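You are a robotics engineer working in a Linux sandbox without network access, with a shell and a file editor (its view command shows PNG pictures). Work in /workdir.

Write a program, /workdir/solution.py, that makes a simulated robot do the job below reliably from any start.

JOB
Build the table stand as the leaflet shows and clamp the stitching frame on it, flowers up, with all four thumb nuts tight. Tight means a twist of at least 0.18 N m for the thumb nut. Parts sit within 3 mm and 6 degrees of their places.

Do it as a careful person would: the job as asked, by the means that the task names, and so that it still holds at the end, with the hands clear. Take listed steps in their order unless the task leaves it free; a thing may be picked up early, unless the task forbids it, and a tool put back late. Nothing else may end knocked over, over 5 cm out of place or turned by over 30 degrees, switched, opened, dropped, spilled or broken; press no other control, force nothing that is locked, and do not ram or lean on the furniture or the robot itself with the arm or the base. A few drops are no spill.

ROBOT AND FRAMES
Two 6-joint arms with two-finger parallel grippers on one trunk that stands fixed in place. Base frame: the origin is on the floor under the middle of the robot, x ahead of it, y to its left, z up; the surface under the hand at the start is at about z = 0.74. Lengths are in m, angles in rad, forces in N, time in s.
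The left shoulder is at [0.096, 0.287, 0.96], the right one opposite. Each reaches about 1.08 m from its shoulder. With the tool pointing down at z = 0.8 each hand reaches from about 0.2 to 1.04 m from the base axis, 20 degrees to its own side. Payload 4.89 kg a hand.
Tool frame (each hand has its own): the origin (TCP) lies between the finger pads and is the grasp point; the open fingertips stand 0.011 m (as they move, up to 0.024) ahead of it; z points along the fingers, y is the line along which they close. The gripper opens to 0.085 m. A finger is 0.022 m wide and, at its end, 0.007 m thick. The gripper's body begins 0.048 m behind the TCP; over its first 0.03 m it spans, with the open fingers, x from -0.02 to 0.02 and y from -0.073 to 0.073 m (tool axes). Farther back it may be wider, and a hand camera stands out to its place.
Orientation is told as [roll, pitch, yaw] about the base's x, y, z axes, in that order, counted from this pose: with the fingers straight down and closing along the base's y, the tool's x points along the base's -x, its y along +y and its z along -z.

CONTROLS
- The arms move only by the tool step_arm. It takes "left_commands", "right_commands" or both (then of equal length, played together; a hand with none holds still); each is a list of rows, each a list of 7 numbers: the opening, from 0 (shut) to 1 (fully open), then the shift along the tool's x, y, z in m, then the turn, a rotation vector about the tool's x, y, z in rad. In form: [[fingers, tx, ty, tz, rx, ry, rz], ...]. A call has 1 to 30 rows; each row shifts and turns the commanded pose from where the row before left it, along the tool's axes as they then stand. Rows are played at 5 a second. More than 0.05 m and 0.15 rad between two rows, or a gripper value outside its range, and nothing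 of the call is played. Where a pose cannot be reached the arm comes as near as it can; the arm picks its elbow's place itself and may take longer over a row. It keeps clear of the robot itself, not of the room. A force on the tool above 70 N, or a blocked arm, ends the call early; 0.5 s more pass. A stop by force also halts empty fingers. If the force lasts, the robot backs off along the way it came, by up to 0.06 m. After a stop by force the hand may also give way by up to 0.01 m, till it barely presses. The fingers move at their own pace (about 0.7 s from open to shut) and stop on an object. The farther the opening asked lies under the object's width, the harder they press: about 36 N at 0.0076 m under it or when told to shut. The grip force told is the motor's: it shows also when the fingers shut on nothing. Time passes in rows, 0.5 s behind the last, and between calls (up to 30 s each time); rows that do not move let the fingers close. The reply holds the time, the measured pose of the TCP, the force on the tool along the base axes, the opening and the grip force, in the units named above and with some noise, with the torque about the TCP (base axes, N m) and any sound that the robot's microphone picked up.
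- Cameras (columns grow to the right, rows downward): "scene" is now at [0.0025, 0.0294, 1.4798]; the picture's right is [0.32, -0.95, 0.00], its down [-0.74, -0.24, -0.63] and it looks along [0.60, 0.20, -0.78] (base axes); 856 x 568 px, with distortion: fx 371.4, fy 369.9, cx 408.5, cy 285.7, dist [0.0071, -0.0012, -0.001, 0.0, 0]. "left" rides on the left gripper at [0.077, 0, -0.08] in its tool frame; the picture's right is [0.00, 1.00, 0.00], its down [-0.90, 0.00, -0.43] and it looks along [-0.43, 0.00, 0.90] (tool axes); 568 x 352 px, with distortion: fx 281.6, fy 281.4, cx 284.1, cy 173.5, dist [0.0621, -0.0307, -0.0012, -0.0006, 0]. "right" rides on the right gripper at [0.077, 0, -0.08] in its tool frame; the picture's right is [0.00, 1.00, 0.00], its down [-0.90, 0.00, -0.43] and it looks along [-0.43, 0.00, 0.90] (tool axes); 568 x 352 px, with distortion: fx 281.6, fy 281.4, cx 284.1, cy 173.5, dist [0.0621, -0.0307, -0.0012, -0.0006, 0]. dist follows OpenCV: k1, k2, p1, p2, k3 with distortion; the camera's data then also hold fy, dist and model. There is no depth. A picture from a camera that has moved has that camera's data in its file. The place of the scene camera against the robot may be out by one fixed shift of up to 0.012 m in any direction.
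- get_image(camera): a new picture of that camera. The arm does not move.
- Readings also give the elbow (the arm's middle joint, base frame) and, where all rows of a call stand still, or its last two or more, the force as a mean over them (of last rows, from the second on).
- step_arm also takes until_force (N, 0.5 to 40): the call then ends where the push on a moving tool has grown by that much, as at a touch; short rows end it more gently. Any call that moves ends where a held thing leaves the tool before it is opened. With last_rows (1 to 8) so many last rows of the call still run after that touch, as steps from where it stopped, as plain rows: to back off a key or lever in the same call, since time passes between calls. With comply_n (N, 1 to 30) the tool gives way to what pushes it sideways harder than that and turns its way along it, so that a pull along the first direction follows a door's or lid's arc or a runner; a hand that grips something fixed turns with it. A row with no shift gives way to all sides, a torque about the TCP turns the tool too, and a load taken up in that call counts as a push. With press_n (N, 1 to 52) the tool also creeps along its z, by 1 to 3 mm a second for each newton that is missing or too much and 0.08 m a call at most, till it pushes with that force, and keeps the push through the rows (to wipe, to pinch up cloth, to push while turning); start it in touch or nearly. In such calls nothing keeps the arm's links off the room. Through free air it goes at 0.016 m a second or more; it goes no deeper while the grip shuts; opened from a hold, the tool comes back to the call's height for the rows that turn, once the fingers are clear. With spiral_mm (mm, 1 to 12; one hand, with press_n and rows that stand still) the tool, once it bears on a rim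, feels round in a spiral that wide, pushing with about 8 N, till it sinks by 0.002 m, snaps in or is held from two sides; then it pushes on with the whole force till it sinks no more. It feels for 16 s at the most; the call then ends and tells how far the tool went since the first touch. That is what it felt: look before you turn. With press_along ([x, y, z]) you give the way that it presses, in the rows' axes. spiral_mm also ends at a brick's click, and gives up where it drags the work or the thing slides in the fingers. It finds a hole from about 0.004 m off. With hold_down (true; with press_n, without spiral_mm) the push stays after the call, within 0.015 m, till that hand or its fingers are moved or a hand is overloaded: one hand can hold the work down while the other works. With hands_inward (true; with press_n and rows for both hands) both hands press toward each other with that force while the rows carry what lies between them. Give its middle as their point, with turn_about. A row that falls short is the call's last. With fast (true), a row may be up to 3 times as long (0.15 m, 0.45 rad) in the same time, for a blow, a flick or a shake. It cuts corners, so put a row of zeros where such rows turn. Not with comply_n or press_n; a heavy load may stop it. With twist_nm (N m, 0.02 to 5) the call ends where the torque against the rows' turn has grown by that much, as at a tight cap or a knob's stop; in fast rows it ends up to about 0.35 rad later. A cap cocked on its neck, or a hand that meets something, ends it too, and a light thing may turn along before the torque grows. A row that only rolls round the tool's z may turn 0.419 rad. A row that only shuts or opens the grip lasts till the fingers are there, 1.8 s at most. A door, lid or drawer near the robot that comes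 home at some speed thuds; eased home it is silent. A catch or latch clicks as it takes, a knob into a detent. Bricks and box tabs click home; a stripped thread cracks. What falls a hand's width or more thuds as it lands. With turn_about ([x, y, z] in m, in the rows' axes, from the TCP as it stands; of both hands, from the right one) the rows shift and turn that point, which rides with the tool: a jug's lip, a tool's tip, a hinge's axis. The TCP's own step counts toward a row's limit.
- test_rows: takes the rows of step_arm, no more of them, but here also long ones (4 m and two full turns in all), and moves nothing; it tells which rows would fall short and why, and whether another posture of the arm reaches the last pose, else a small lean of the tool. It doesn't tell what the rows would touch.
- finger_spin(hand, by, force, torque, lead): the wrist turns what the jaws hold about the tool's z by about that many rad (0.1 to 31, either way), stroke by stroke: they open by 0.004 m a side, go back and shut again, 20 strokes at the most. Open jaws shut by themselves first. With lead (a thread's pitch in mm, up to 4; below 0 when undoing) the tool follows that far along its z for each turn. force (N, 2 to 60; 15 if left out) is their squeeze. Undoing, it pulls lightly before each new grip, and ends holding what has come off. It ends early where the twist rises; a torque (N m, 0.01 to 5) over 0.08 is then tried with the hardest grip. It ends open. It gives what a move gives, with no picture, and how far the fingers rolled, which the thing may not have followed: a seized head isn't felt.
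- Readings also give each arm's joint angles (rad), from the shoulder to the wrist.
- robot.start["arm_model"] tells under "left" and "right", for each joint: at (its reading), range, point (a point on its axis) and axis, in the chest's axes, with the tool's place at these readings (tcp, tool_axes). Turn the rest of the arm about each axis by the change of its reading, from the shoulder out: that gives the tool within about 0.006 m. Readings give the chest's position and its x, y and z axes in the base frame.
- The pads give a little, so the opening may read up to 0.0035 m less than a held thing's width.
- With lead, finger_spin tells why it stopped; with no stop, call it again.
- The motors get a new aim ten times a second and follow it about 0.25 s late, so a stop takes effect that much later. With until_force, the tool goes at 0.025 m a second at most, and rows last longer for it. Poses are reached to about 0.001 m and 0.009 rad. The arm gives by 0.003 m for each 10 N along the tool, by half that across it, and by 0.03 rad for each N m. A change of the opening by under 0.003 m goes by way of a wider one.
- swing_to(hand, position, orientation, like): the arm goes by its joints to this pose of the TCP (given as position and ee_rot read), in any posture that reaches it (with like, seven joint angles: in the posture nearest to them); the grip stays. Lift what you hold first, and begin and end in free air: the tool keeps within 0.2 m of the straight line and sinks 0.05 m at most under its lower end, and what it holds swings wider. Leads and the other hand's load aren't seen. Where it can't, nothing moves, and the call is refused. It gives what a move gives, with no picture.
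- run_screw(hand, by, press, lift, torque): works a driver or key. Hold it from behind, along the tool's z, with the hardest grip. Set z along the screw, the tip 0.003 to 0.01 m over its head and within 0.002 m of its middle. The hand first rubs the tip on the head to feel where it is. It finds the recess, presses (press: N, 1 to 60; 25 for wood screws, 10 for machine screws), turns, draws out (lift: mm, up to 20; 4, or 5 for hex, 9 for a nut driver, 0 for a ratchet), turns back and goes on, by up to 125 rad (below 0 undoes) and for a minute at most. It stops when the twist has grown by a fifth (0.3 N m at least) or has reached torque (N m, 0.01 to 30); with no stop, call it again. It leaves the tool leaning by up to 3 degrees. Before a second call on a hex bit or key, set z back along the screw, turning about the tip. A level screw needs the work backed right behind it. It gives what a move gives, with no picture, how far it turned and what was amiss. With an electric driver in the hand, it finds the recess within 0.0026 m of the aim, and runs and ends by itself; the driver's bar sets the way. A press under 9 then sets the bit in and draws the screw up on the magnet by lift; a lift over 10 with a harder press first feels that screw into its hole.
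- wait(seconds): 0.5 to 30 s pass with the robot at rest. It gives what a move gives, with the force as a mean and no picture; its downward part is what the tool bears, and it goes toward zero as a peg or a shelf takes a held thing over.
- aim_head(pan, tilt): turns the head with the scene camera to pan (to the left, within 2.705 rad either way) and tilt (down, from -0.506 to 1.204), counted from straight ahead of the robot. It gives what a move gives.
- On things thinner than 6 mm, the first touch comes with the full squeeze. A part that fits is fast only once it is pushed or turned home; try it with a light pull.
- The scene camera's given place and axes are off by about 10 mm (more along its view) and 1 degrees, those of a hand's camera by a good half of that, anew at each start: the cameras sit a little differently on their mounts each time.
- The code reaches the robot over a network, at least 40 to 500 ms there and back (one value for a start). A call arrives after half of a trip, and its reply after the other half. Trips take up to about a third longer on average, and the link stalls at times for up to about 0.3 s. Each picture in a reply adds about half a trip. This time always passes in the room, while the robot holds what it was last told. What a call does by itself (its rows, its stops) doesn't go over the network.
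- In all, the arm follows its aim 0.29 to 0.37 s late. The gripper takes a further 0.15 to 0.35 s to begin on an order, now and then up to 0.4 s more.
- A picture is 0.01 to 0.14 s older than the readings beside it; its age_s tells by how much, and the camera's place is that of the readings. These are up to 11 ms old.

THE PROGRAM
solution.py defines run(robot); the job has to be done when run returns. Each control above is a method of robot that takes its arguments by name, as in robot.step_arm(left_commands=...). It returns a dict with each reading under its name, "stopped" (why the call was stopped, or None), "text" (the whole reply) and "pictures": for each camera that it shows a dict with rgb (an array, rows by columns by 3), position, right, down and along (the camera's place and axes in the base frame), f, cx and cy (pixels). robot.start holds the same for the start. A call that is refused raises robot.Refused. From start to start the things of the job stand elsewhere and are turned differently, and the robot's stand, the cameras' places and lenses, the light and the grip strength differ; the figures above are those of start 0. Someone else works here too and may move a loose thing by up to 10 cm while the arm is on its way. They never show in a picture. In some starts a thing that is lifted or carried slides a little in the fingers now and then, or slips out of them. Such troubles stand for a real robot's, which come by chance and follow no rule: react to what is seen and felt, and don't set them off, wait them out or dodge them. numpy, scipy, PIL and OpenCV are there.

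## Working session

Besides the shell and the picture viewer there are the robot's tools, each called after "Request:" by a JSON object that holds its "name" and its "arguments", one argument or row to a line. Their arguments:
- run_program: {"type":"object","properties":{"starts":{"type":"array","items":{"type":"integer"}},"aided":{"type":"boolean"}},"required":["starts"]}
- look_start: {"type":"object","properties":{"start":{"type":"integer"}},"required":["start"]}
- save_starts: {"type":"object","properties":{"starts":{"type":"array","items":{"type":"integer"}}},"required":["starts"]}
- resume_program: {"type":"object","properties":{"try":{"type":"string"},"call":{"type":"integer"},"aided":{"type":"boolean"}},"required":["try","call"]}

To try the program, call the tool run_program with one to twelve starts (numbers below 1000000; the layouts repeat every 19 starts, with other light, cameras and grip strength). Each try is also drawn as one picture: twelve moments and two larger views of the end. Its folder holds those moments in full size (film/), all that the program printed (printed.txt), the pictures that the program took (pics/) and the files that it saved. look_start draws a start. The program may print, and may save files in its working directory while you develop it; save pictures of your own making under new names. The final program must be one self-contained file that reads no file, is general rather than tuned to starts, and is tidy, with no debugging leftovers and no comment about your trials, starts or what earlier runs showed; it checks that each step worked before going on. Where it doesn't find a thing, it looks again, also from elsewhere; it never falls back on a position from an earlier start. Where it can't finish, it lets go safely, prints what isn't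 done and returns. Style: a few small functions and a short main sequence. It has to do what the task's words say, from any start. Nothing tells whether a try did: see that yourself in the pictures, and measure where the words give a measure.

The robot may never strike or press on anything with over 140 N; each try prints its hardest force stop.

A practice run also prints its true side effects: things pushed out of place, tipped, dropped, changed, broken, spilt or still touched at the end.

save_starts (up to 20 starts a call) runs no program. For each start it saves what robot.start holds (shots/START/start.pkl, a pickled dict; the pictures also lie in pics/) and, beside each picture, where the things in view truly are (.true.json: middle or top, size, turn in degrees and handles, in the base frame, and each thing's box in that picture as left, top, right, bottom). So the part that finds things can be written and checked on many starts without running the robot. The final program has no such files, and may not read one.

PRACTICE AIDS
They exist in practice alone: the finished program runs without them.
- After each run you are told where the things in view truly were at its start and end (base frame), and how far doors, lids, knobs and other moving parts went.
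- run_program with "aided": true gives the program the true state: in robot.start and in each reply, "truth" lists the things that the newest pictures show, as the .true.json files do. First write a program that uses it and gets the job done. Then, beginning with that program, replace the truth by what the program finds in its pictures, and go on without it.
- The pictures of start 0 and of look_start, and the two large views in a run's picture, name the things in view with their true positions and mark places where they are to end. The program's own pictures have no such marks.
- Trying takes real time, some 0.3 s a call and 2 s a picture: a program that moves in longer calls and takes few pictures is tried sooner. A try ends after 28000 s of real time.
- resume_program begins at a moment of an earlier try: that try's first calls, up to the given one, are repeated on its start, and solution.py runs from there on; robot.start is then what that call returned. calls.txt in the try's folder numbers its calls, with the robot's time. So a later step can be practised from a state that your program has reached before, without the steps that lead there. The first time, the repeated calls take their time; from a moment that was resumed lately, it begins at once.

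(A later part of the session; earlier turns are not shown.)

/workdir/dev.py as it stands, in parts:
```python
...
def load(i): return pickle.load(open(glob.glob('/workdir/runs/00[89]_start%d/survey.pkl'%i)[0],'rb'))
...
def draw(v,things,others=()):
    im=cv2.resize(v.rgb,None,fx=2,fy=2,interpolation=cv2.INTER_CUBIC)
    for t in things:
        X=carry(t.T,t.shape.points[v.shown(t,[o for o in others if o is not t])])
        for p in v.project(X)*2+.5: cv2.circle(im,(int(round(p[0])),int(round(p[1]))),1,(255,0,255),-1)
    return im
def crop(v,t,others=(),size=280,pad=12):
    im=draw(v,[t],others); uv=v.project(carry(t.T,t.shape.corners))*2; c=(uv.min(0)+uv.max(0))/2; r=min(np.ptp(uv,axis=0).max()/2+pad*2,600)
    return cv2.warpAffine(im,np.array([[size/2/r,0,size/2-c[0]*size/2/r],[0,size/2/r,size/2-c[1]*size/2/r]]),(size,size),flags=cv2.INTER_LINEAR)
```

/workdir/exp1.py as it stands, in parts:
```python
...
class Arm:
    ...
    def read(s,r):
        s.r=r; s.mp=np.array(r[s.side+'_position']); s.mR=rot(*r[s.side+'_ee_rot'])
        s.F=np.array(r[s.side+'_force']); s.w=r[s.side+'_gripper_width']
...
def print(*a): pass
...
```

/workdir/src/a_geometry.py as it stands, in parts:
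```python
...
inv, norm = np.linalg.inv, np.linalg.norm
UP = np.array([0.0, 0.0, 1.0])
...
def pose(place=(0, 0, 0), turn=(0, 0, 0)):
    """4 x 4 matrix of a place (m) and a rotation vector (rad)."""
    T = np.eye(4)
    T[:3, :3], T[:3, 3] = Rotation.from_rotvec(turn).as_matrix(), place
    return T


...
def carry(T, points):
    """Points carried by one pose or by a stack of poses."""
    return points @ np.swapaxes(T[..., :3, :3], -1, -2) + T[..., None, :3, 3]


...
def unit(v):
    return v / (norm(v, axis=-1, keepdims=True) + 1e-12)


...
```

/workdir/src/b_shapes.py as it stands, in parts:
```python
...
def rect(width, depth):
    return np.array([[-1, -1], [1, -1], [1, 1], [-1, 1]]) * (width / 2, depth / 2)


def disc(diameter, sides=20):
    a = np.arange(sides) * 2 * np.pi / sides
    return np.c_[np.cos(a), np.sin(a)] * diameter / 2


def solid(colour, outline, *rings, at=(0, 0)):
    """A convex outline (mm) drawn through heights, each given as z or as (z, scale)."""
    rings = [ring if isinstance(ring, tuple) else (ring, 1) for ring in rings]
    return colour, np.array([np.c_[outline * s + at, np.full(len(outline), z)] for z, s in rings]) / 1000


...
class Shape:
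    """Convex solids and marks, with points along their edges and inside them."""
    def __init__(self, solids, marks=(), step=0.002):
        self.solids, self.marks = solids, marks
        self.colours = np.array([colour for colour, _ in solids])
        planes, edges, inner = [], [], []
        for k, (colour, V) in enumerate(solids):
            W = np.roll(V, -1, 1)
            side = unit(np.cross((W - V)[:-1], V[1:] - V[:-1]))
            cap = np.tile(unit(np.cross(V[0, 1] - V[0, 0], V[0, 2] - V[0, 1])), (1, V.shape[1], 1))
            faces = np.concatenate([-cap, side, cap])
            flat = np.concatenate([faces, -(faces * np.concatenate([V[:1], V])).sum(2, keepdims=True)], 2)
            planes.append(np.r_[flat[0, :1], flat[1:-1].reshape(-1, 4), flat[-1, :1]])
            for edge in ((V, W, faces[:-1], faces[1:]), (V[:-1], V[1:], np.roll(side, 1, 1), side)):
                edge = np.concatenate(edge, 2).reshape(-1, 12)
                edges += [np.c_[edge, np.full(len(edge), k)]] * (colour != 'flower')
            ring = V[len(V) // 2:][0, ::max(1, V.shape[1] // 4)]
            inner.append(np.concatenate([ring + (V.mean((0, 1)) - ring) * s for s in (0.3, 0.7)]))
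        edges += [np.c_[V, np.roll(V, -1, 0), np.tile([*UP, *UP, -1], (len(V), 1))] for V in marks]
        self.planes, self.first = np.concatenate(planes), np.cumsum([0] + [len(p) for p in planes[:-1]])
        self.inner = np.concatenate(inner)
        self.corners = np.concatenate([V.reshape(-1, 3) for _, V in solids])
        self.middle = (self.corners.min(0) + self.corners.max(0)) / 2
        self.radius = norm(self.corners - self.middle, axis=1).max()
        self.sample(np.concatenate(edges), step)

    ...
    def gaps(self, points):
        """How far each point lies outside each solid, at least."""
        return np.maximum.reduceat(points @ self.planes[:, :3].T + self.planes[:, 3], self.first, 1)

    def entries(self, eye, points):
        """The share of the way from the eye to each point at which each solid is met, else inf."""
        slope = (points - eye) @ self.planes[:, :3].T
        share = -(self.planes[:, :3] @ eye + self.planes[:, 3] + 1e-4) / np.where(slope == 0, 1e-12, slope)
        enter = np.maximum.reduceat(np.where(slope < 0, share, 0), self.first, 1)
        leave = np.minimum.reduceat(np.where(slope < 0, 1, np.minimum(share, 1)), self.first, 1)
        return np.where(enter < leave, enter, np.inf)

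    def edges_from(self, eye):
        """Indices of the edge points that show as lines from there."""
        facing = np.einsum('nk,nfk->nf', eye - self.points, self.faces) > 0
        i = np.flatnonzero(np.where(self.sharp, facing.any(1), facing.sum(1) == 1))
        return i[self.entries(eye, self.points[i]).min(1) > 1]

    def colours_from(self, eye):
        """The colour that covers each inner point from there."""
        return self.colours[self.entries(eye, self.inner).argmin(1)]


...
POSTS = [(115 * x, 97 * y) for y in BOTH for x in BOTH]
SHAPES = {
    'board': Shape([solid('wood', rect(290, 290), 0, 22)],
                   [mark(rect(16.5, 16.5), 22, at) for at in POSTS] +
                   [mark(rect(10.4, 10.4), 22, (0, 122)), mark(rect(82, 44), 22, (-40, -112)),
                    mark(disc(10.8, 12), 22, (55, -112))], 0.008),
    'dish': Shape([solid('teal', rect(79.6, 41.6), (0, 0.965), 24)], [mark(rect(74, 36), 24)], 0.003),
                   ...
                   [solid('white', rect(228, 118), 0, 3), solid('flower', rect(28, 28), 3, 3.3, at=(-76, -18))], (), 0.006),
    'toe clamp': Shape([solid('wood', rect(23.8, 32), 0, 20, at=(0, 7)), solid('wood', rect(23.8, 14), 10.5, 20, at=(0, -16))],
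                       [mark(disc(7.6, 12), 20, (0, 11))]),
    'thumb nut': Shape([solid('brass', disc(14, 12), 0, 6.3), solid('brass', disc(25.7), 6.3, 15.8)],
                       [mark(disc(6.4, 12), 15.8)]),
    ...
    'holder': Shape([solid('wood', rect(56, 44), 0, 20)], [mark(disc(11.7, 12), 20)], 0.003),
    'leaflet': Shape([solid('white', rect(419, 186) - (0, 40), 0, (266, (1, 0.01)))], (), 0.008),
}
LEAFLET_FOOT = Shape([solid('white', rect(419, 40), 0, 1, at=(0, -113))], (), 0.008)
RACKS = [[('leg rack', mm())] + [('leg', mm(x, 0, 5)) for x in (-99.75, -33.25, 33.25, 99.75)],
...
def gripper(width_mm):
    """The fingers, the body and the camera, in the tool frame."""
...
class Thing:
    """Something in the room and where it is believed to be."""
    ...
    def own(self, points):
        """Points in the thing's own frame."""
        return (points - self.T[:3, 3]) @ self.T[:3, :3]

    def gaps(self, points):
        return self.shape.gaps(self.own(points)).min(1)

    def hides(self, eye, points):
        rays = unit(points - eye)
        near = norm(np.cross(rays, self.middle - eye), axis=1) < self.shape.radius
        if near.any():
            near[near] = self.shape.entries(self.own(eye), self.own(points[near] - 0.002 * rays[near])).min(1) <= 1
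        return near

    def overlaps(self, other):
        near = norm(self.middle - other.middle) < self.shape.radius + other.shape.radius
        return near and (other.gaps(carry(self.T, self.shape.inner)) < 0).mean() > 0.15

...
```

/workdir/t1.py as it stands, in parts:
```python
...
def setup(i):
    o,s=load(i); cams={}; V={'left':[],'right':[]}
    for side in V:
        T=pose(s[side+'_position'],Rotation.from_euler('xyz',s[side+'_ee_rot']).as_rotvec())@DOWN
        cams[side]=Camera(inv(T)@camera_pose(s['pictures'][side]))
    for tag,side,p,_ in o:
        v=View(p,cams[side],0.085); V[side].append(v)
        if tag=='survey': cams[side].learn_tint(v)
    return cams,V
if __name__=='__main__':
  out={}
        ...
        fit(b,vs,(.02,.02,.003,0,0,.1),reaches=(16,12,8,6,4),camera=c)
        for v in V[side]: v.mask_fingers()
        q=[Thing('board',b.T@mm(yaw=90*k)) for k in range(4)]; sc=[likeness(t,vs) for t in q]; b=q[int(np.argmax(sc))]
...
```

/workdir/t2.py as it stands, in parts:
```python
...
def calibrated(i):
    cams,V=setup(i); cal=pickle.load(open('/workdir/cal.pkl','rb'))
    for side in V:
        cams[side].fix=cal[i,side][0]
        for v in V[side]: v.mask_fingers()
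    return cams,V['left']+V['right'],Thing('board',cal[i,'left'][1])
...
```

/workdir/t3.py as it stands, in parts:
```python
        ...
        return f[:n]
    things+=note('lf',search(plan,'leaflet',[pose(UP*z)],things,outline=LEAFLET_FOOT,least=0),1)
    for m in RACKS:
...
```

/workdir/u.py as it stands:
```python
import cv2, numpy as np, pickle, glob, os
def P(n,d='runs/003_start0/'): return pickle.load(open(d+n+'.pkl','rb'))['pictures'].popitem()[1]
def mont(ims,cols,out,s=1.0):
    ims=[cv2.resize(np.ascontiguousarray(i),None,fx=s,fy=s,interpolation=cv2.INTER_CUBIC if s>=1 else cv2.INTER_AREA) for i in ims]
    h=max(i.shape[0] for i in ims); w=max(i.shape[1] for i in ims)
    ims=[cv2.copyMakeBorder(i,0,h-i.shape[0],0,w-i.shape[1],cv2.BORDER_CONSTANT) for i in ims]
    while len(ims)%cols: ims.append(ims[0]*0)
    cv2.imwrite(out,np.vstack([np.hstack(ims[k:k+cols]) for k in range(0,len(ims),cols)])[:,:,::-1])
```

View /workdir/v/s.png

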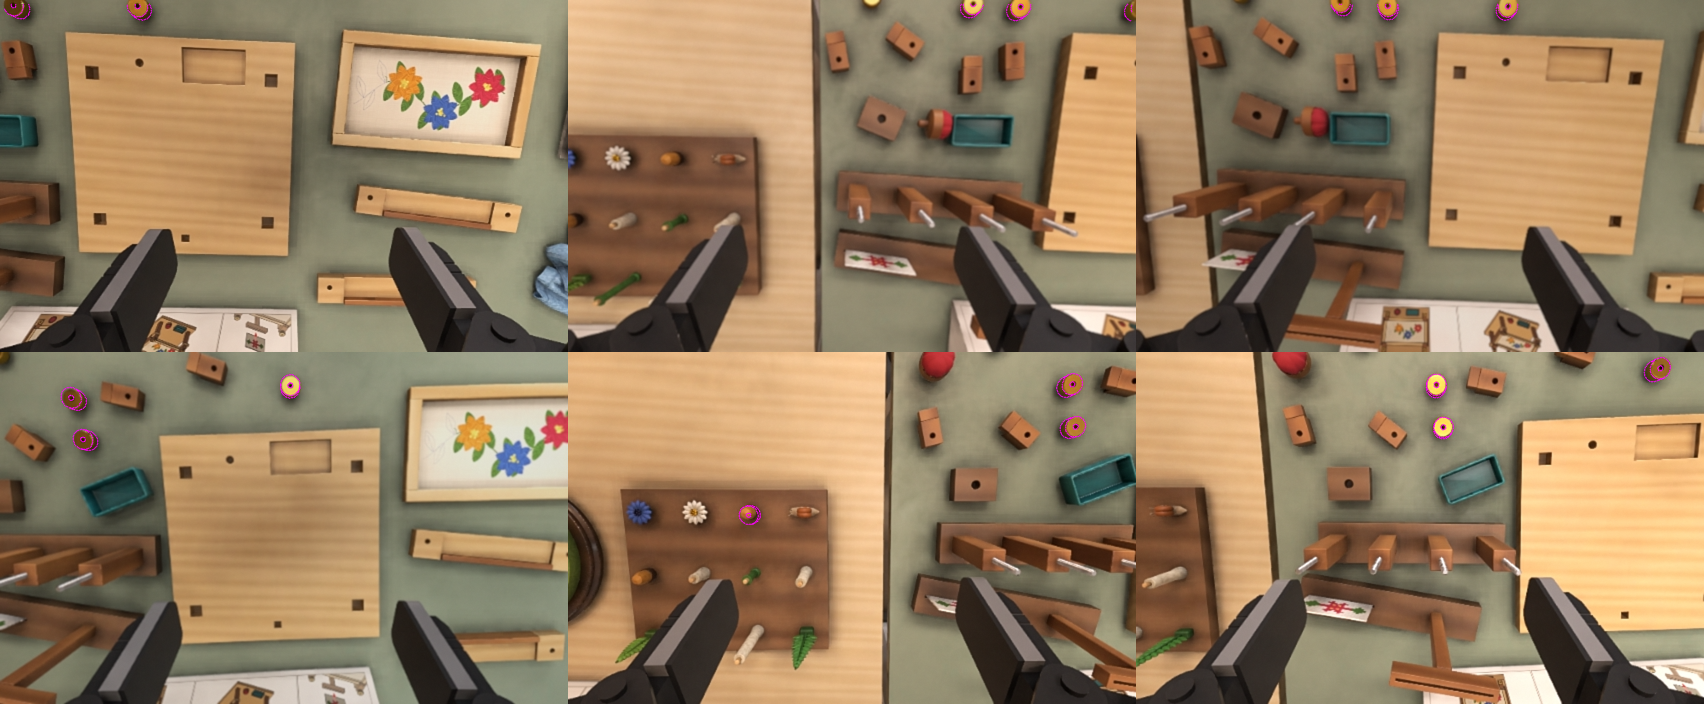

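```bash
cd /workdir; export OMP_NUM_THREADS=1 OPENBLAS_NUM_THREADS=1
cat > src/c_vision.py <<'E'


# ---------------------------------------------------------------- seeing

COLOURS = ['clear', 'wood', 'brass', 'white', 'teal', 'red', 'table']
BIT = {colour: 1 << k for k, colour in enumerate(COLOURS)} | {'any': 1, 'hole': 1, 'flower': 32}


def tint_of(rgb):
    return np.log((rgb[..., ::2] + 4) / (rgb[..., 1:2] + 4))


def camera_pose(picture):
    axes = np.array([picture['right'], picture['down'], picture['along']]).T
    return pose(picture['position'], Rotation.from_matrix(axes).as_rotvec())


class Camera:
    """A hand camera: its lens, its mount as told, the correction found for it, and the table's tint in it."""

    def __init__(self, picture, tool):
        self.mount, self.fix, self.tints = inv(tool) @ camera_pose(picture), np.eye(4), []
        self.K = np.array([[picture['f'], 0, picture['cx']], [0, picture['fy'], picture['cy']], [0, 0, 1]])
        self.size = picture['rgb'].shape[1::-1]
        self.unbend = cv2.initUndistortRectifyMap(self.K, np.array(picture['dist'], float), None, self.K, self.size, cv2.CV_32FC2)[0]
        self.inside = ((self.unbend > 3) & (self.unbend < np.subtract(self.size, 4))).all(2)

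    def clear_of_fingers(self, width):
        pixels = np.stack(np.meshgrid(*(np.arange(1.5, n, 4) for n in self.size), 1), -1)
        mount = self.mount @ self.fix
        rays = carry(mount, pixels.reshape(-1, 3) @ inv(self.K).T)
        hidden = gripper(round(width * 1000)).entries(mount[:3, 3], rays)[:, 4:].min(1) < 1
        hidden = cv2.dilate(hidden.reshape(pixels.shape[:2]).astype(np.uint8), np.ones((3, 3)))
        return self.inside & (cv2.resize(hidden, self.size, interpolation=cv2.INTER_NEAREST) == 0)

    def learn_tint(self, view):
        """The table is the greenest of the large surfaces."""
        pixels = view.image[::4, ::4].reshape(-1, 3)
        tint = tint_of(pixels[pixels[:, 1] > 60])
        self.tints.append(np.median(tint[tint[:, 0] <= np.percentile(tint[:, 0], 15)], 0))


class View:
    """One picture of a hand camera."""

    def __init__(self, picture, camera, width):
        self.camera, self.width, self.told = camera, width, camera_pose(picture)
        self.tool = self.told @ inv(camera.mount)
        image = cv2.remap(picture['rgb'].astype(np.float32), camera.unbend, None, cv2.INTER_CUBIC, borderMode=cv2.BORDER_REPLICATE)
        self.image = np.maximum(cv2.GaussianBlur(image, (0, 0), 0.6), 0)

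    @property
    def T(self):
        return self.told @ self.camera.fix

    @functools.cached_property
    def labels(self):
        """One bit a pixel for each of COLOURS."""
        red, blue = np.moveaxis(tint_of(self.image) - np.median(self.camera.tints, 0).astype(np.float32), -1, 0)
        kinds = [True, (red > 0.13) & (red < 0.85) & (blue < 0.1),
                 ((blue < -0.3) & (red < 0.6) & (red > -0.05)) | (self.image[..., 1] > 225),
                 (red > -0.03) & (red < 0.3) & (blue > 0.02), red < -0.15, red > 0.65, np.hypot(red, blue) < 0.11]
        return sum(np.uint8(1 << k) * kind for k, kind in enumerate(kinds)) * self.camera.clear_of_fingers(self.width)

    def project(self, points):
        T = self.T
        local = (points - T[:3, 3]) @ (T[:3, :3] @ self.camera.K.T)
        return (local[:, :2] / np.maximum(local[:, 2:], 1e-3)).astype(np.float32)

    def labels_at(self, points, others=()):
        """The labels where these points show; 0 where they are hidden or outside the picture."""
        if not len(points):
            return np.zeros(0, np.uint8)
        labels = cv2.remap(self.labels, self.project(points)[None], None, cv2.INTER_NEAREST)[0]
        eye = self.T[:3, 3]
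        for other in others:
            labels[other.hides(eye, points)] = 0
        return labels

    def in_the_way(self, thing, others):
        """Those of the other things that may hide some of this one."""
        others = [other for other in others if other is not thing]
        rays = np.array([t.middle - self.T[:3, 3] for t in [thing, *others]])
        size = np.arcsin(np.minimum(np.array([t.shape.radius for t in [thing, *others]]) / norm(rays, axis=1), 1))
        apart = np.arccos(np.clip(unit(rays) @ unit(rays[0]), -1, 1))
        return list(itertools.compress(others, (apart < size + size[0])[1:]))

    def shown(self, thing, others):
        """Indices of the thing's edge points that should show in this picture."""
        i = thing.shape.edges_from(thing.own(self.T[:3, 3]))
        return i[self.labels_at(carry(thing.T, thing.shape.points[i]), self.in_the_way(thing, others)) > 0]

    def match(self, thing, i, reach):
        """For these edge points: place, pixels per metre across the edge, offset and strength of the nearest edge."""
        points, along = carry(thing.T, thing.shape.points[i]), thing.shape.tangents[i] @ thing.T[:3, :3].T
        across = unit(np.cross(points - self.T[:3, 3], along))
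        pixels = self.project(points)
        step, run = self.project(points + across * 1e-3) - pixels, unit(self.project(points + along * 1e-3) - pixels)
        normal = run[:, ::-1] * np.float32([1, -1])
        offsets = np.arange(-reach - 1, reach + 1.1, 0.5, dtype=np.float32)
        line = pixels[:, None] + offsets[:, None] * normal[:, None]
        a, b, c = (cv2.remap(self.image, line + k * run[:, None], None, cv2.INTER_LINEAR, borderMode=cv2.BORDER_REPLICATE)
                   for k in (-1, 0, 1))
        profile = (a + b + c) / 3
        slope = norm(profile[:, 2:] - profile[:, :-2], axis=2)
        before, here, after, offsets = slope[:, :-2], slope[:, 1:-1], slope[:, 2:], offsets[2:-2]
        peak = (here >= after) & (here > before) & (here > norm(a - c, axis=2)[:, 2:-2])
        k = np.arange(len(i)), np.argmax(peak * np.sqrt(here) * np.exp(-(offsets / reach) ** 2), 1)
        offset = offsets[k[1]] + 0.25 * (before[k] - after[k]) / np.minimum(before[k] - 2 * here[k] + after[k], -1e-6)
        scale = 1e3 * (step * normal).sum(1, keepdims=True)
        return points, across * scale, np.where(peak[k], offset, 0), peak[k] * np.clip((here[k] - 2) / 10, 0, 1)

    def colours_agree(self, thing, others):
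        """For each inner point of the thing that shows, whether it has its colour; holes have to be dark."""
        points, wanted = carry(thing.T, thing.shape.inner), thing.shape.colours_from(thing.own(self.T[:3, 3]))
        labels = self.labels_at(points, [o for o in self.in_the_way(thing, others) if o.gaps(points).min() > 0])
        agree, holes = labels & [BIT[colour] for colour in wanted] > 0, wanted == 'hole'
        if holes.any() and not holes.all():
            light = cv2.remap(self.image, self.project(points)[None], None, cv2.INTER_LINEAR)[0].sum(1)
            agree[holes] = light[holes] < 0.85 * np.median(light[~holes])
        return agree[labels > 0]


FLAT = (0.02, 0.02, 0, 0, 0, 0.3)
FREE = (0.02, 0.02, 0.004, 0.1, 0.1, 0.3)


def fit(thing, views, spread=FLAT, others=(), reaches=(6, 4, 3, 2, 2), frame=None, camera=None):
    """Move the thing till its edges lie on those in the pictures; `spread` says how freely along and about
    the axes of `frame`. With a camera, its correction is found too."""
    frame = pose(thing.middle) if frame is None else frame
    spread = np.r_[spread, np.repeat([0.01, 0.02], 3) * (camera is not None)]
    start, fix, x = inv(frame) @ thing.T, camera and camera.fix, np.zeros(12)
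    for n, reach in enumerate(reaches):
        if n % 3 == 0:
            shown = [(view, i) for view in views if len(i := view.shown(thing, others))]
        if not shown:
            break
        rows = []
        for view, i in shown:
            points, across, offset, strength = view.match(thing, i, reach)
            levers = [np.c_[across @ T[:3, :3], np.cross(points - T[:3, 3], across) @ T[:3, :3]] for T in (frame, view.T)]
            rows.append(np.c_[levers[0], -levers[1], offset, strength])
        rows = np.concatenate(rows)
        J, offset, step = rows[:, :12] * spread, rows[:, 12], np.zeros(12)
        for width in (1.0, 0.6, 0.4, 0.3, 0.25):
            weight = rows[:, 13] / (1 + ((offset - J @ step) / (reach * width)) ** 2)
            step = np.linalg.solve(J.T @ (weight[:, None] * J) + np.eye(12), J.T @ (weight * offset) - x)
        x += step
        thing.T = frame @ pose(*np.split((x * spread)[:6], 2)) @ start
        if camera:
            camera.fix = fix @ pose(*np.split((x * spread)[6:], 2))
    return thing


def likeness(thing, views, others=()):
    """From 0 to 1, how well the pictures show the thing there: its edges, weighed by its colours."""
    edges, colours = [], []
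    for view in views:
        i = view.shown(thing, others)
        if len(i):
            _, _, offset, strength = view.match(thing, i, 2)
            edges += list(np.minimum(2 * strength, 1) * np.exp(-(offset / 1.5) ** 2))
            colours += list(view.colours_agree(thing, others))
    return float(sum(edges) / (len(edges) + 6) * (0.2 + 0.8 * (sum(colours) + 0.5) / (len(colours) + 1)))


def best_views(thing, views, others, count=5):
    """The nearest of the pictures that show much of the thing."""
    points = carry(thing.T, thing.shape.skin[::max(1, len(thing.shape.skin) // 30)]) + 0.002 * UP
    worth = [(view.labels_at(points, view.in_the_way(thing, others)) > 0).mean() / norm(view.T[:3, 3] - thing.middle)
             for view in views]
    return [views[k] for k in np.argsort(worth)[::-1][:count] if worth[k] > 0.25 * max(worth)]


class Mosaic:
    """Pictures laid over each other on level planes, to look for a shape at every place and turn."""
    CELL, WAYS = 0.002, 8

    def __init__(self, views, low, high):
        self.views, self.low, self.planes = views, np.array(low), {}
        self.size = np.ceil((high - self.low) / self.CELL).astype(int)

    def flatten(self, view, z):
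        """The window of cells that a picture shows on a plane, and there its edge directions and labels."""
        T, K = view.T, view.camera.K
        rays = np.c_[rect(*view.camera.size) + K[:2, 2], np.ones(4)] @ (T[:3, :3] @ inv(K)).T
        ends = np.clip(rays[:, :2] / np.maximum(-rays[:, 2:], 1e-3), -1.1, 1.1) * (T[2, 3] - z) + T[:2, 3]
        low, high = np.clip((np.array([ends.min(0), ends.max(0)]) - self.low) / self.CELL, 0, self.size).astype(int)
        if (high - low).min() < 3:
            return np.s_[:0, :0], 0, 0
        cells = np.c_[[0, self.CELL, 0], [self.CELL, 0, 0], [*self.low + low * self.CELL, z] - T[:3, 3]]
        rgb, labels = (cv2.warpPerspective(image, K @ T[:3, :3].T @ cells, (high - low)[::-1], flags=how | cv2.WARP_INVERSE_MAP)
                       for image, how in ((view.image, cv2.INTER_LINEAR), (view.labels, cv2.INTER_NEAREST)))
        gx, gy = (cv2.Sobel(rgb, -1, *d, scale=1 / 8) for d in ((0, 1), (1, 0)))
        xx, yy, xy = (product @ np.ones(3, np.float32) for product in (gx * gx, gy * gy, gx * gy))
        return np.s_[low[0]:high[0], low[1]:high[1]], np.array([xx - yy, 2 * xy]) / (xx + yy + 60) * (labels > 0), labels

    def plane(self, z):
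        """Maps (0 to 255) of edges in each direction and of each colour at this height."""
        if z not in self.planes:
            turns, votes = np.zeros((2, *self.size), np.float32), np.zeros((len(COLOURS), *self.size), np.uint8)
            for view in self.views:
                window, edges, labels = self.flatten(view, z)
                turns[:, *window] += edges
                for k in range(len(COLOURS)):
                    votes[k][window] += (labels >> k) & 1
            share = 255 / (votes[0] + np.float32(0.3))
            ways, blunt = np.arange(self.WAYS, dtype=np.float32) * 2 * np.pi / self.WAYS, 0.3 * np.hypot(*turns)
            edges = [np.maximum(0, turns[0] * np.cos(a) + turns[1] * np.sin(a) - blunt) / 0.7 for a in ways]
            self.planes[z] = {name: (share * m).astype(np.uint8) for name, m in [*enumerate(edges), *zip(COLOURS, votes)]}
        return self.planes[z]

    def guesses(self, shape, rest, count, others=(), turns=2 * np.pi, slack=0):
        """The likeliest poses of the shape, resting as given, clear of the other things."""
        above = Thing('', rest, shape).own(rest[:3, 3] + (1e-4, 2e-4, 50))
        i = shape.edges_from(above)
        i, colours = i[np.unique(np.linspace(0, len(i) - 1, 90).astype(int))], shape.colours_from(above)
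        inner = np.isin(colours, COLOURS)
        points, along = carry(rest, np.r_[shape.points[i], shape.inner[inner]]), shape.tangents[i] @ rest[:3, :3].T
        heights, reach = np.round(points[:, 2] / 0.008) * 0.008, norm(points[:, :2], axis=1).max()
        stride = 1 + (reach > 0.06)
        cell, best = stride * self.CELL, np.zeros(self.size // stride, np.float32)
        pad, turn = int(reach / cell) + 2, np.zeros_like(best)

        @functools.lru_cache(None)
        def layer(z, name):
            grown = cv2.dilate(self.plane(z)[name], np.ones((2 * (stride + slack) - 1,) * 2))
            return np.pad(grown[::stride, ::stride], pad).astype(np.uint16)

        def mean(cells, heights, names):
            total = np.zeros(best.shape, np.uint16)
            for (x, y), z, name in zip(cells, heights, names):
                total += layer(z, name)[x:x + best.shape[0], y:y + best.shape[1]]
            return total * np.float32(1 / 255 / max(len(names), 1))

        for yaw in np.arange(0, turns, 1.5 * cell / reach):
            cells = np.round(carry(pose(turn=UP * yaw), points)[:, :2] / cell).astype(int) + pad
            ways = np.round((np.arctan2(along[:, 1], along[:, 0]) + yaw + np.pi / 2) * self.WAYS / np.pi).astype(int) % self.WAYS
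            score = mean(cells, heights, ways) * (0.2 + mean(cells[len(i):], heights[len(i):], colours[inner]))
            turn[score > best] = yaw
            best = np.maximum(best, score)
        peaks = np.argwhere((best == cv2.dilate(best, np.ones((7, 7)))) & (best > 0.05))
        peaks = peaks[np.argsort(-best[*peaks.T])[:300]]
        poses = (pose((*self.low + peak * cell, 0), UP * turn[*peak]) @ rest for peak in peaks)
        free = (T for T in poses if not any(Thing('', T, shape).overlaps(other) for other in others))
        return list(itertools.islice(free, count))

    def search(self, kind, rests, others, count=1, shape=None, outline=None, least=0.45):
        """Up to `count` things of this kind that the pictures show, the likeliest first."""
        shape, found = shape or SHAPES[kind], []
        for rest in rests:
            spins = kind in ROUND and abs(rest[2, 2]) > 0.99
            for T in self.guesses(outline or shape, rest, count + 3, others, 1e-3 if spins else 2 * np.pi):
                middle = pose(Thing(kind, T, outline or shape).middle)
                views = best_views(Thing(kind, T, shape), self.views, others)
                for half_turn in (0, np.pi)[:1 if spins else 2]:
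                    thing = Thing(kind, middle @ pose(turn=UP * half_turn) @ inv(middle) @ T, shape)
                    fit(thing, views, FLAT, others, (12, 8, 6, 4, 3, 2) if outline else (4, 3, 2))
                    found.append((likeness(thing, views, others), thing))
        kept = []
        for score, thing in sorted(found, key=lambda pair: -pair[0]):
            thing.score = score
            if score > least and not any(thing.overlaps(other) for other in kept):
                kept.append(thing)
        return kept[:count + EXTRA]
EXTRA = 0
E
python - <<'E'
p='src/b_shapes.py'; s=open(p).read()
s=s.replace("(colour != 'flower')","(colour not in ('flower', 'hole', 'table'))")
s=s.replace("solid('brass', disc(25.7), 6.3, 15.8)],","solid('brass', disc(25.7), 6.3, 15.8), solid('hole', rect(3, 3), 15.8, 16.1)],")
s=s.replace("at=(0, -16))],\n","at=(0, -16)),\n                        solid('hole', rect(4, 4), 20, 20.3, at=(0, 11))],\n")
s=s.replace("Shape([solid('white', rect(419, 186) - (0, 40), 0, (266, (1, 0.01)))], (), 0.008)","Shape([solid('white', rect(419, 186) - (0, 40), 0, (266, (1, 0.01))), LEAFLET_STEP], (), 0.008)")
s=s.replace("SHAPES = {","ROUND = ('pincushion', 'thumb nut')\nLEAFLET_STEP = solid('table', rect(419, 12), 0, 0.3, at=(0, -141))\nSHAPES = {")
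s=s.replace("Shape([solid('white', rect(419, 40), 0, 1, at=(0, -113))], (), 0.008)","Shape([solid('white', rect(419, 24), 0, 1, at=(0, -121)), LEAFLET_STEP], (), 0.008)")
open(p,'w').write(s)
p='t1.py'; s=open(p).read()
s=s.replace("Camera(inv(T)@camera_pose(s['pictures'][side]))","Camera(s['pictures'][side],T)").replace("Plan(","Mosaic(").replace("v.mask_fingers()","v.__dict__.pop('labels',0)")
s=s[:s.index("  mont(")]
open(p,'w').write(s)
p='t2.py'; s=open(p).read().replace("v.mask_fingers()","v.__dict__.pop('labels',0)"); s=s[:s.index("if __name__")]; open(p,'w').write(s)
p='t3.py'; s=open(p).read().replace("Plan(","Mosaic(").replace("search(plan,","plan.search("); open(p,'w').write(s)
p='dev.py'; s=open(p).read().replace("cv2.resize(v.rgb,","cv2.resize(np.clip(v.image,0,255).astype('uint8'),"); open(p,'w').write(s)
E
python t1.py 18 2; python t3.py 18 2 & python t3.py 16 13; wait
```

```text
18 coarse [0.72 0.18 0.3 ] [537.7 144.  740.    0.    0.   88.1] truth [0.537, 0.146, 0.751] -92.0
   left [0.69 0.41 0.94 0.4 ] 0.95 err [ 0.4  0.1 -0.4] -91.9 fix [-0.6  2.1  2.6 -0.   0.6  0.2]
   right [0.92 0.4  0.66 0.4 ] 0.92 err [-0.1 -0.3 -0.6] -92.0 fix [-0.7  1.6  0.4 -0.4  0.6 -0.5]
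   t 0.4 1.4 4.1
2 coarse [0.58 0.2  0.24] [578.  277.7 740.    0.    0.   91.6] truth [0.579, 0.267, 0.751] -88.0
   left [0.69 0.42 0.94 0.41] 0.94 err [ 0.3 -0.5 -0.6] -88.4 fix [-0.4 -5.4  1.   0.2 -0.1  0.3]
   right [0.72 0.31 0.53 0.32] 0.72 err [-0.4 -0.9  1.1] -88.3 fix [ 1.6  2.9  4.7 -0.4  0.4  0.4]
   t 0.4 1.0 3.5
16 lf 41| ; leg 75|26 ; pos 72|16 ; fram 66|32 ; bar 86 78|32 ; dish 67|26 ; pinc 59|32 ; hold 72|35 ; clam 74 74 72 68|40 ; nut 75 68 67 65|27 t 24
18 lf 42|20 ; leg 72|26 ; pos 64|19 ; fram 74| ; bar 84 79|40 ; dish 72|28 ; pinc 38|34[(4, 4)] ; hold 76|46 ; clam 78 75 75 75|34 ; nut 71 68 60 18|18 t 25
13 lf 42| ; leg 75|27 ; pos 73|17 ; fram 66|20 ; bar 86 82|32 ; dish 72|24 ; pinc 80|32 ; hold 82|41 ; clam 76 75 75 72|40 ; nut 69 68 67 58|23 t 26
2 lf 45| ; leg 74|26 ; pos 63|15 ; fram 72|31 ; bar 81 79|41 ; dish 63|29 ; pinc 65|24[(2, 15)] ; hold 78|48 ; clam 75 70 68 67|37 ; nut 65 62 62 36|15 t 25
```

```bash
cd /workdir; export OMP_NUM_THREADS=1 OPENBLAS_NUM_THREADS=1
cat > t4.py <<'E'
from t2 import *
ims=[]
pal={'table':(0,120,0),'white':(255,255,255),'wood':(150,90,40),'brass':(255,255,0),'teal':(0,200,255),'red':(255,0,0)}
for i,k in ((2,11),(2,13),(18,11),(10,3),(5,8),(15,11)):
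    cams,V,b=calibrated(i); v=V[k]; print(i,np.array(v.camera.tints).T)
    im=np.zeros_like(v.image,dtype='uint8')+60
    for c,p in pal.items(): im[v.labels&BIT[c]>0]=p
    ims+=[np.clip(v.image,0,255).astype('uint8'),im]
mont(ims,4,'v/s.png',.7)
E
python t4.py
```

```text
2 [[ 0.03  0.03  0.    0.02]
 [-0.21 -0.21 -0.05 -0.21]]
2 [[ 0.03  0.03  0.    0.02]
 [-0.21 -0.21 -0.05 -0.21]]
18 [[ 0.04  0.04  0.04  0.03]
 [-0.2  -0.2  -0.2  -0.21]]
10 [[-0.03 -0.08 -0.03 -0.02]
 [-0.11 -0.01 -0.13 -0.13]]
5 [[ 0.02  0.02  0.01  0.01]
 [-0.2  -0.2  -0.18 -0.18]]
15 [[-0.11 -0.11 -0.12 -0.12]
 [-0.05 -0.06 -0.04 -0.05]]
```

View /workdir/v/s.png

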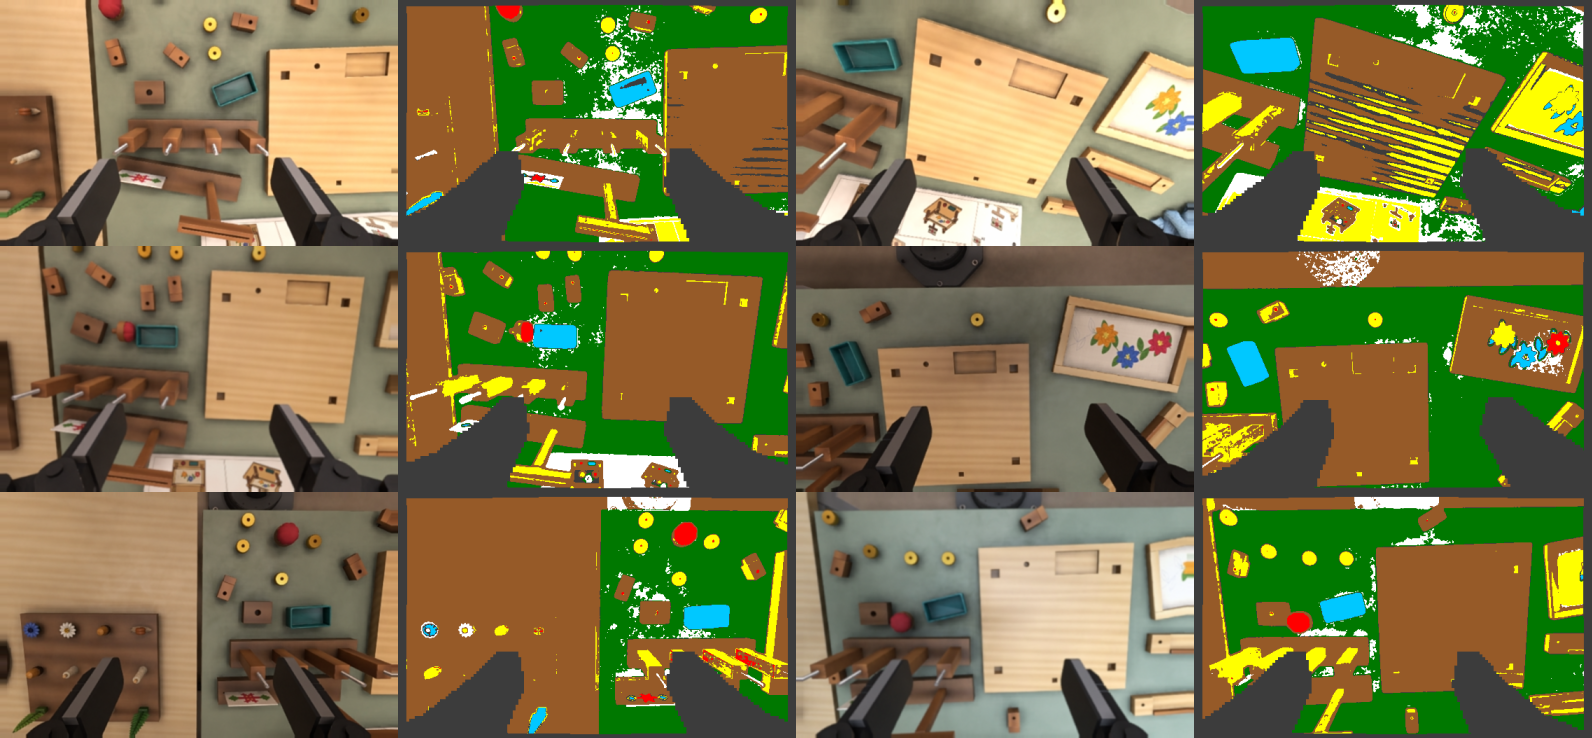

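```bash
cd /workdir; export OMP_NUM_THREADS=1 OPENBLAS_NUM_THREADS=1
python - <<'E'
p='src/c_vision.py'; s=open(p).read()
a=s.index("        kinds = [True"); b=s.index("        return sum(np.uint8")
s=s[:a]+"""        glare = self.image[..., :2].max(2) > 240
        kinds = [True, (red > 0.13) & (red < 0.85) & (blue < 0.1) | glare, (blue < -0.3) & (red < 0.6) & (red > -0.05) | glare,
                 (red > -0.03) & (red < 0.3) & (blue > 0.02) | glare, red < -0.15, red > 0.65, (abs(red) < 0.1) & (abs(blue) < 0.16)]
"""+s[b:]
open(p,'w').write(s)
E
cat > t4.py <<'E'
from t2 import *
cams,V,b=calibrated(18); th=[Thing(k,T) for k,T in pickle.load(open('v/things18.pkl','rb')) if k!='pincushion']
t=Thing('pincushion',pose((.502,-.185,.7596),(-np.pi/2,0,0))); vs=best_views(t,V,th); fit(t,vs,FLAT,th); print(pp(t.T),[round(likeness(t,[v],th),2) for v in vs])
ims=[crop(v,t,th,320,6) for v in vs]+[cv2.resize(np.clip(v.image,0,255).astype('uint8')[int(p[1])-25:int(p[1])+25,int(p[0])-25:int(p[0])+25],(320,320),interpolation=cv2.INTER_CUBIC) for v in vs for p in np.clip(v.project(t.middle[None]),25,[540,325])]
mont(ims,5,'v/s.png')
E
python t4.py; ls runs/006_start0/*.pkl | wc -l
```

```text
[ 500.8 -185.6  759.6  -90.     0.    -2.6] [0.61, 0.66, 0.65, 0.59, 0.52]
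75
```

View /workdir/v/s.png

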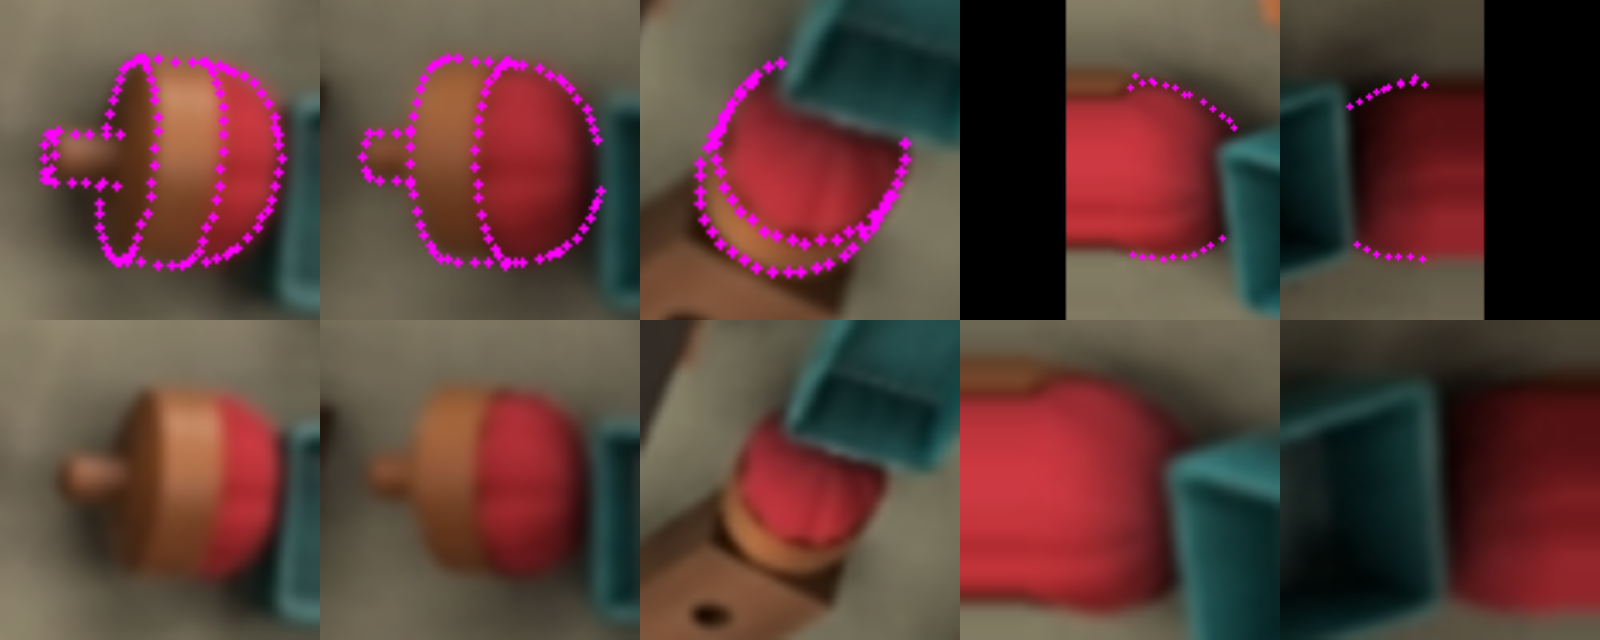

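```bash
cd /workdir; export OMP_NUM_THREADS=1 OPENBLAS_NUM_THREADS=1
cat > t4.py <<'E'
from t2 import *
cams,V,b=calibrated(18); th=[Thing(k,T) for k,T in pickle.load(open('v/things18.pkl','rb')) if k not in('pincushion','holder','toe clamp','thumb nut')]
m=Mosaic(V,(.4,-.3),(.6,-.05)); R=pose((0,0,.7596),(np.pi/2,0,0))
for T in m.guesses(SHAPES['pincushion'],R,6,th):
    t=Thing('pincushion',T); vs=best_views(t,V,th); a=pp(T); fit(t,vs,FLAT,th,(4,3,2)); print(a,pp(t.T),likeness(t,vs,th))
print(sorted(m.planes))
mont([np.dstack([m.planes[z][k] for k in (0,4,2)]) for z in sorted(m.planes)]+[np.dstack([m.planes[z][k] for k in ('red','wood','teal')]) for z in sorted(m.planes)],len(m.planes),'v/s.png',2.5)
E
python t4.py
```

```text
[ 500.  -186.   759.6   90.     0.   178.2] [ 500.8 -185.6  759.6   90.     0.   177.5] 0.6832936302902771
[ 520.  -174.   759.6   90.     0.  -123.7] [ 520.3 -176.   759.6   90.     0.  -129.3] 0.2914459475965211
[440.  -86.  759.6  90.    0.    7.7] [441.9 -85.3 759.6  90.    0.    4.9] 0.14703631298687622
[ 436.  -130.   759.6   90.     0.   174.3] [ 437.2 -129.4  759.6   90.     0.   174.9] 0.12153371015122828
[ 482.  -174.   759.6   90.     0.   120.1] [ 481.7 -173.9  759.6   90.     0.   123.5] 0.25349781099630864
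[ 488.  -232.   759.6   90.     0.    69.7] [ 491.2 -227.   759.6   90.     0.    68.4] 0.19178481961225538
[np.float64(0.736), np.float64(0.744), np.float64(0.752), np.float64(0.76), np.float64(0.768), np.float64(0.776)]
```

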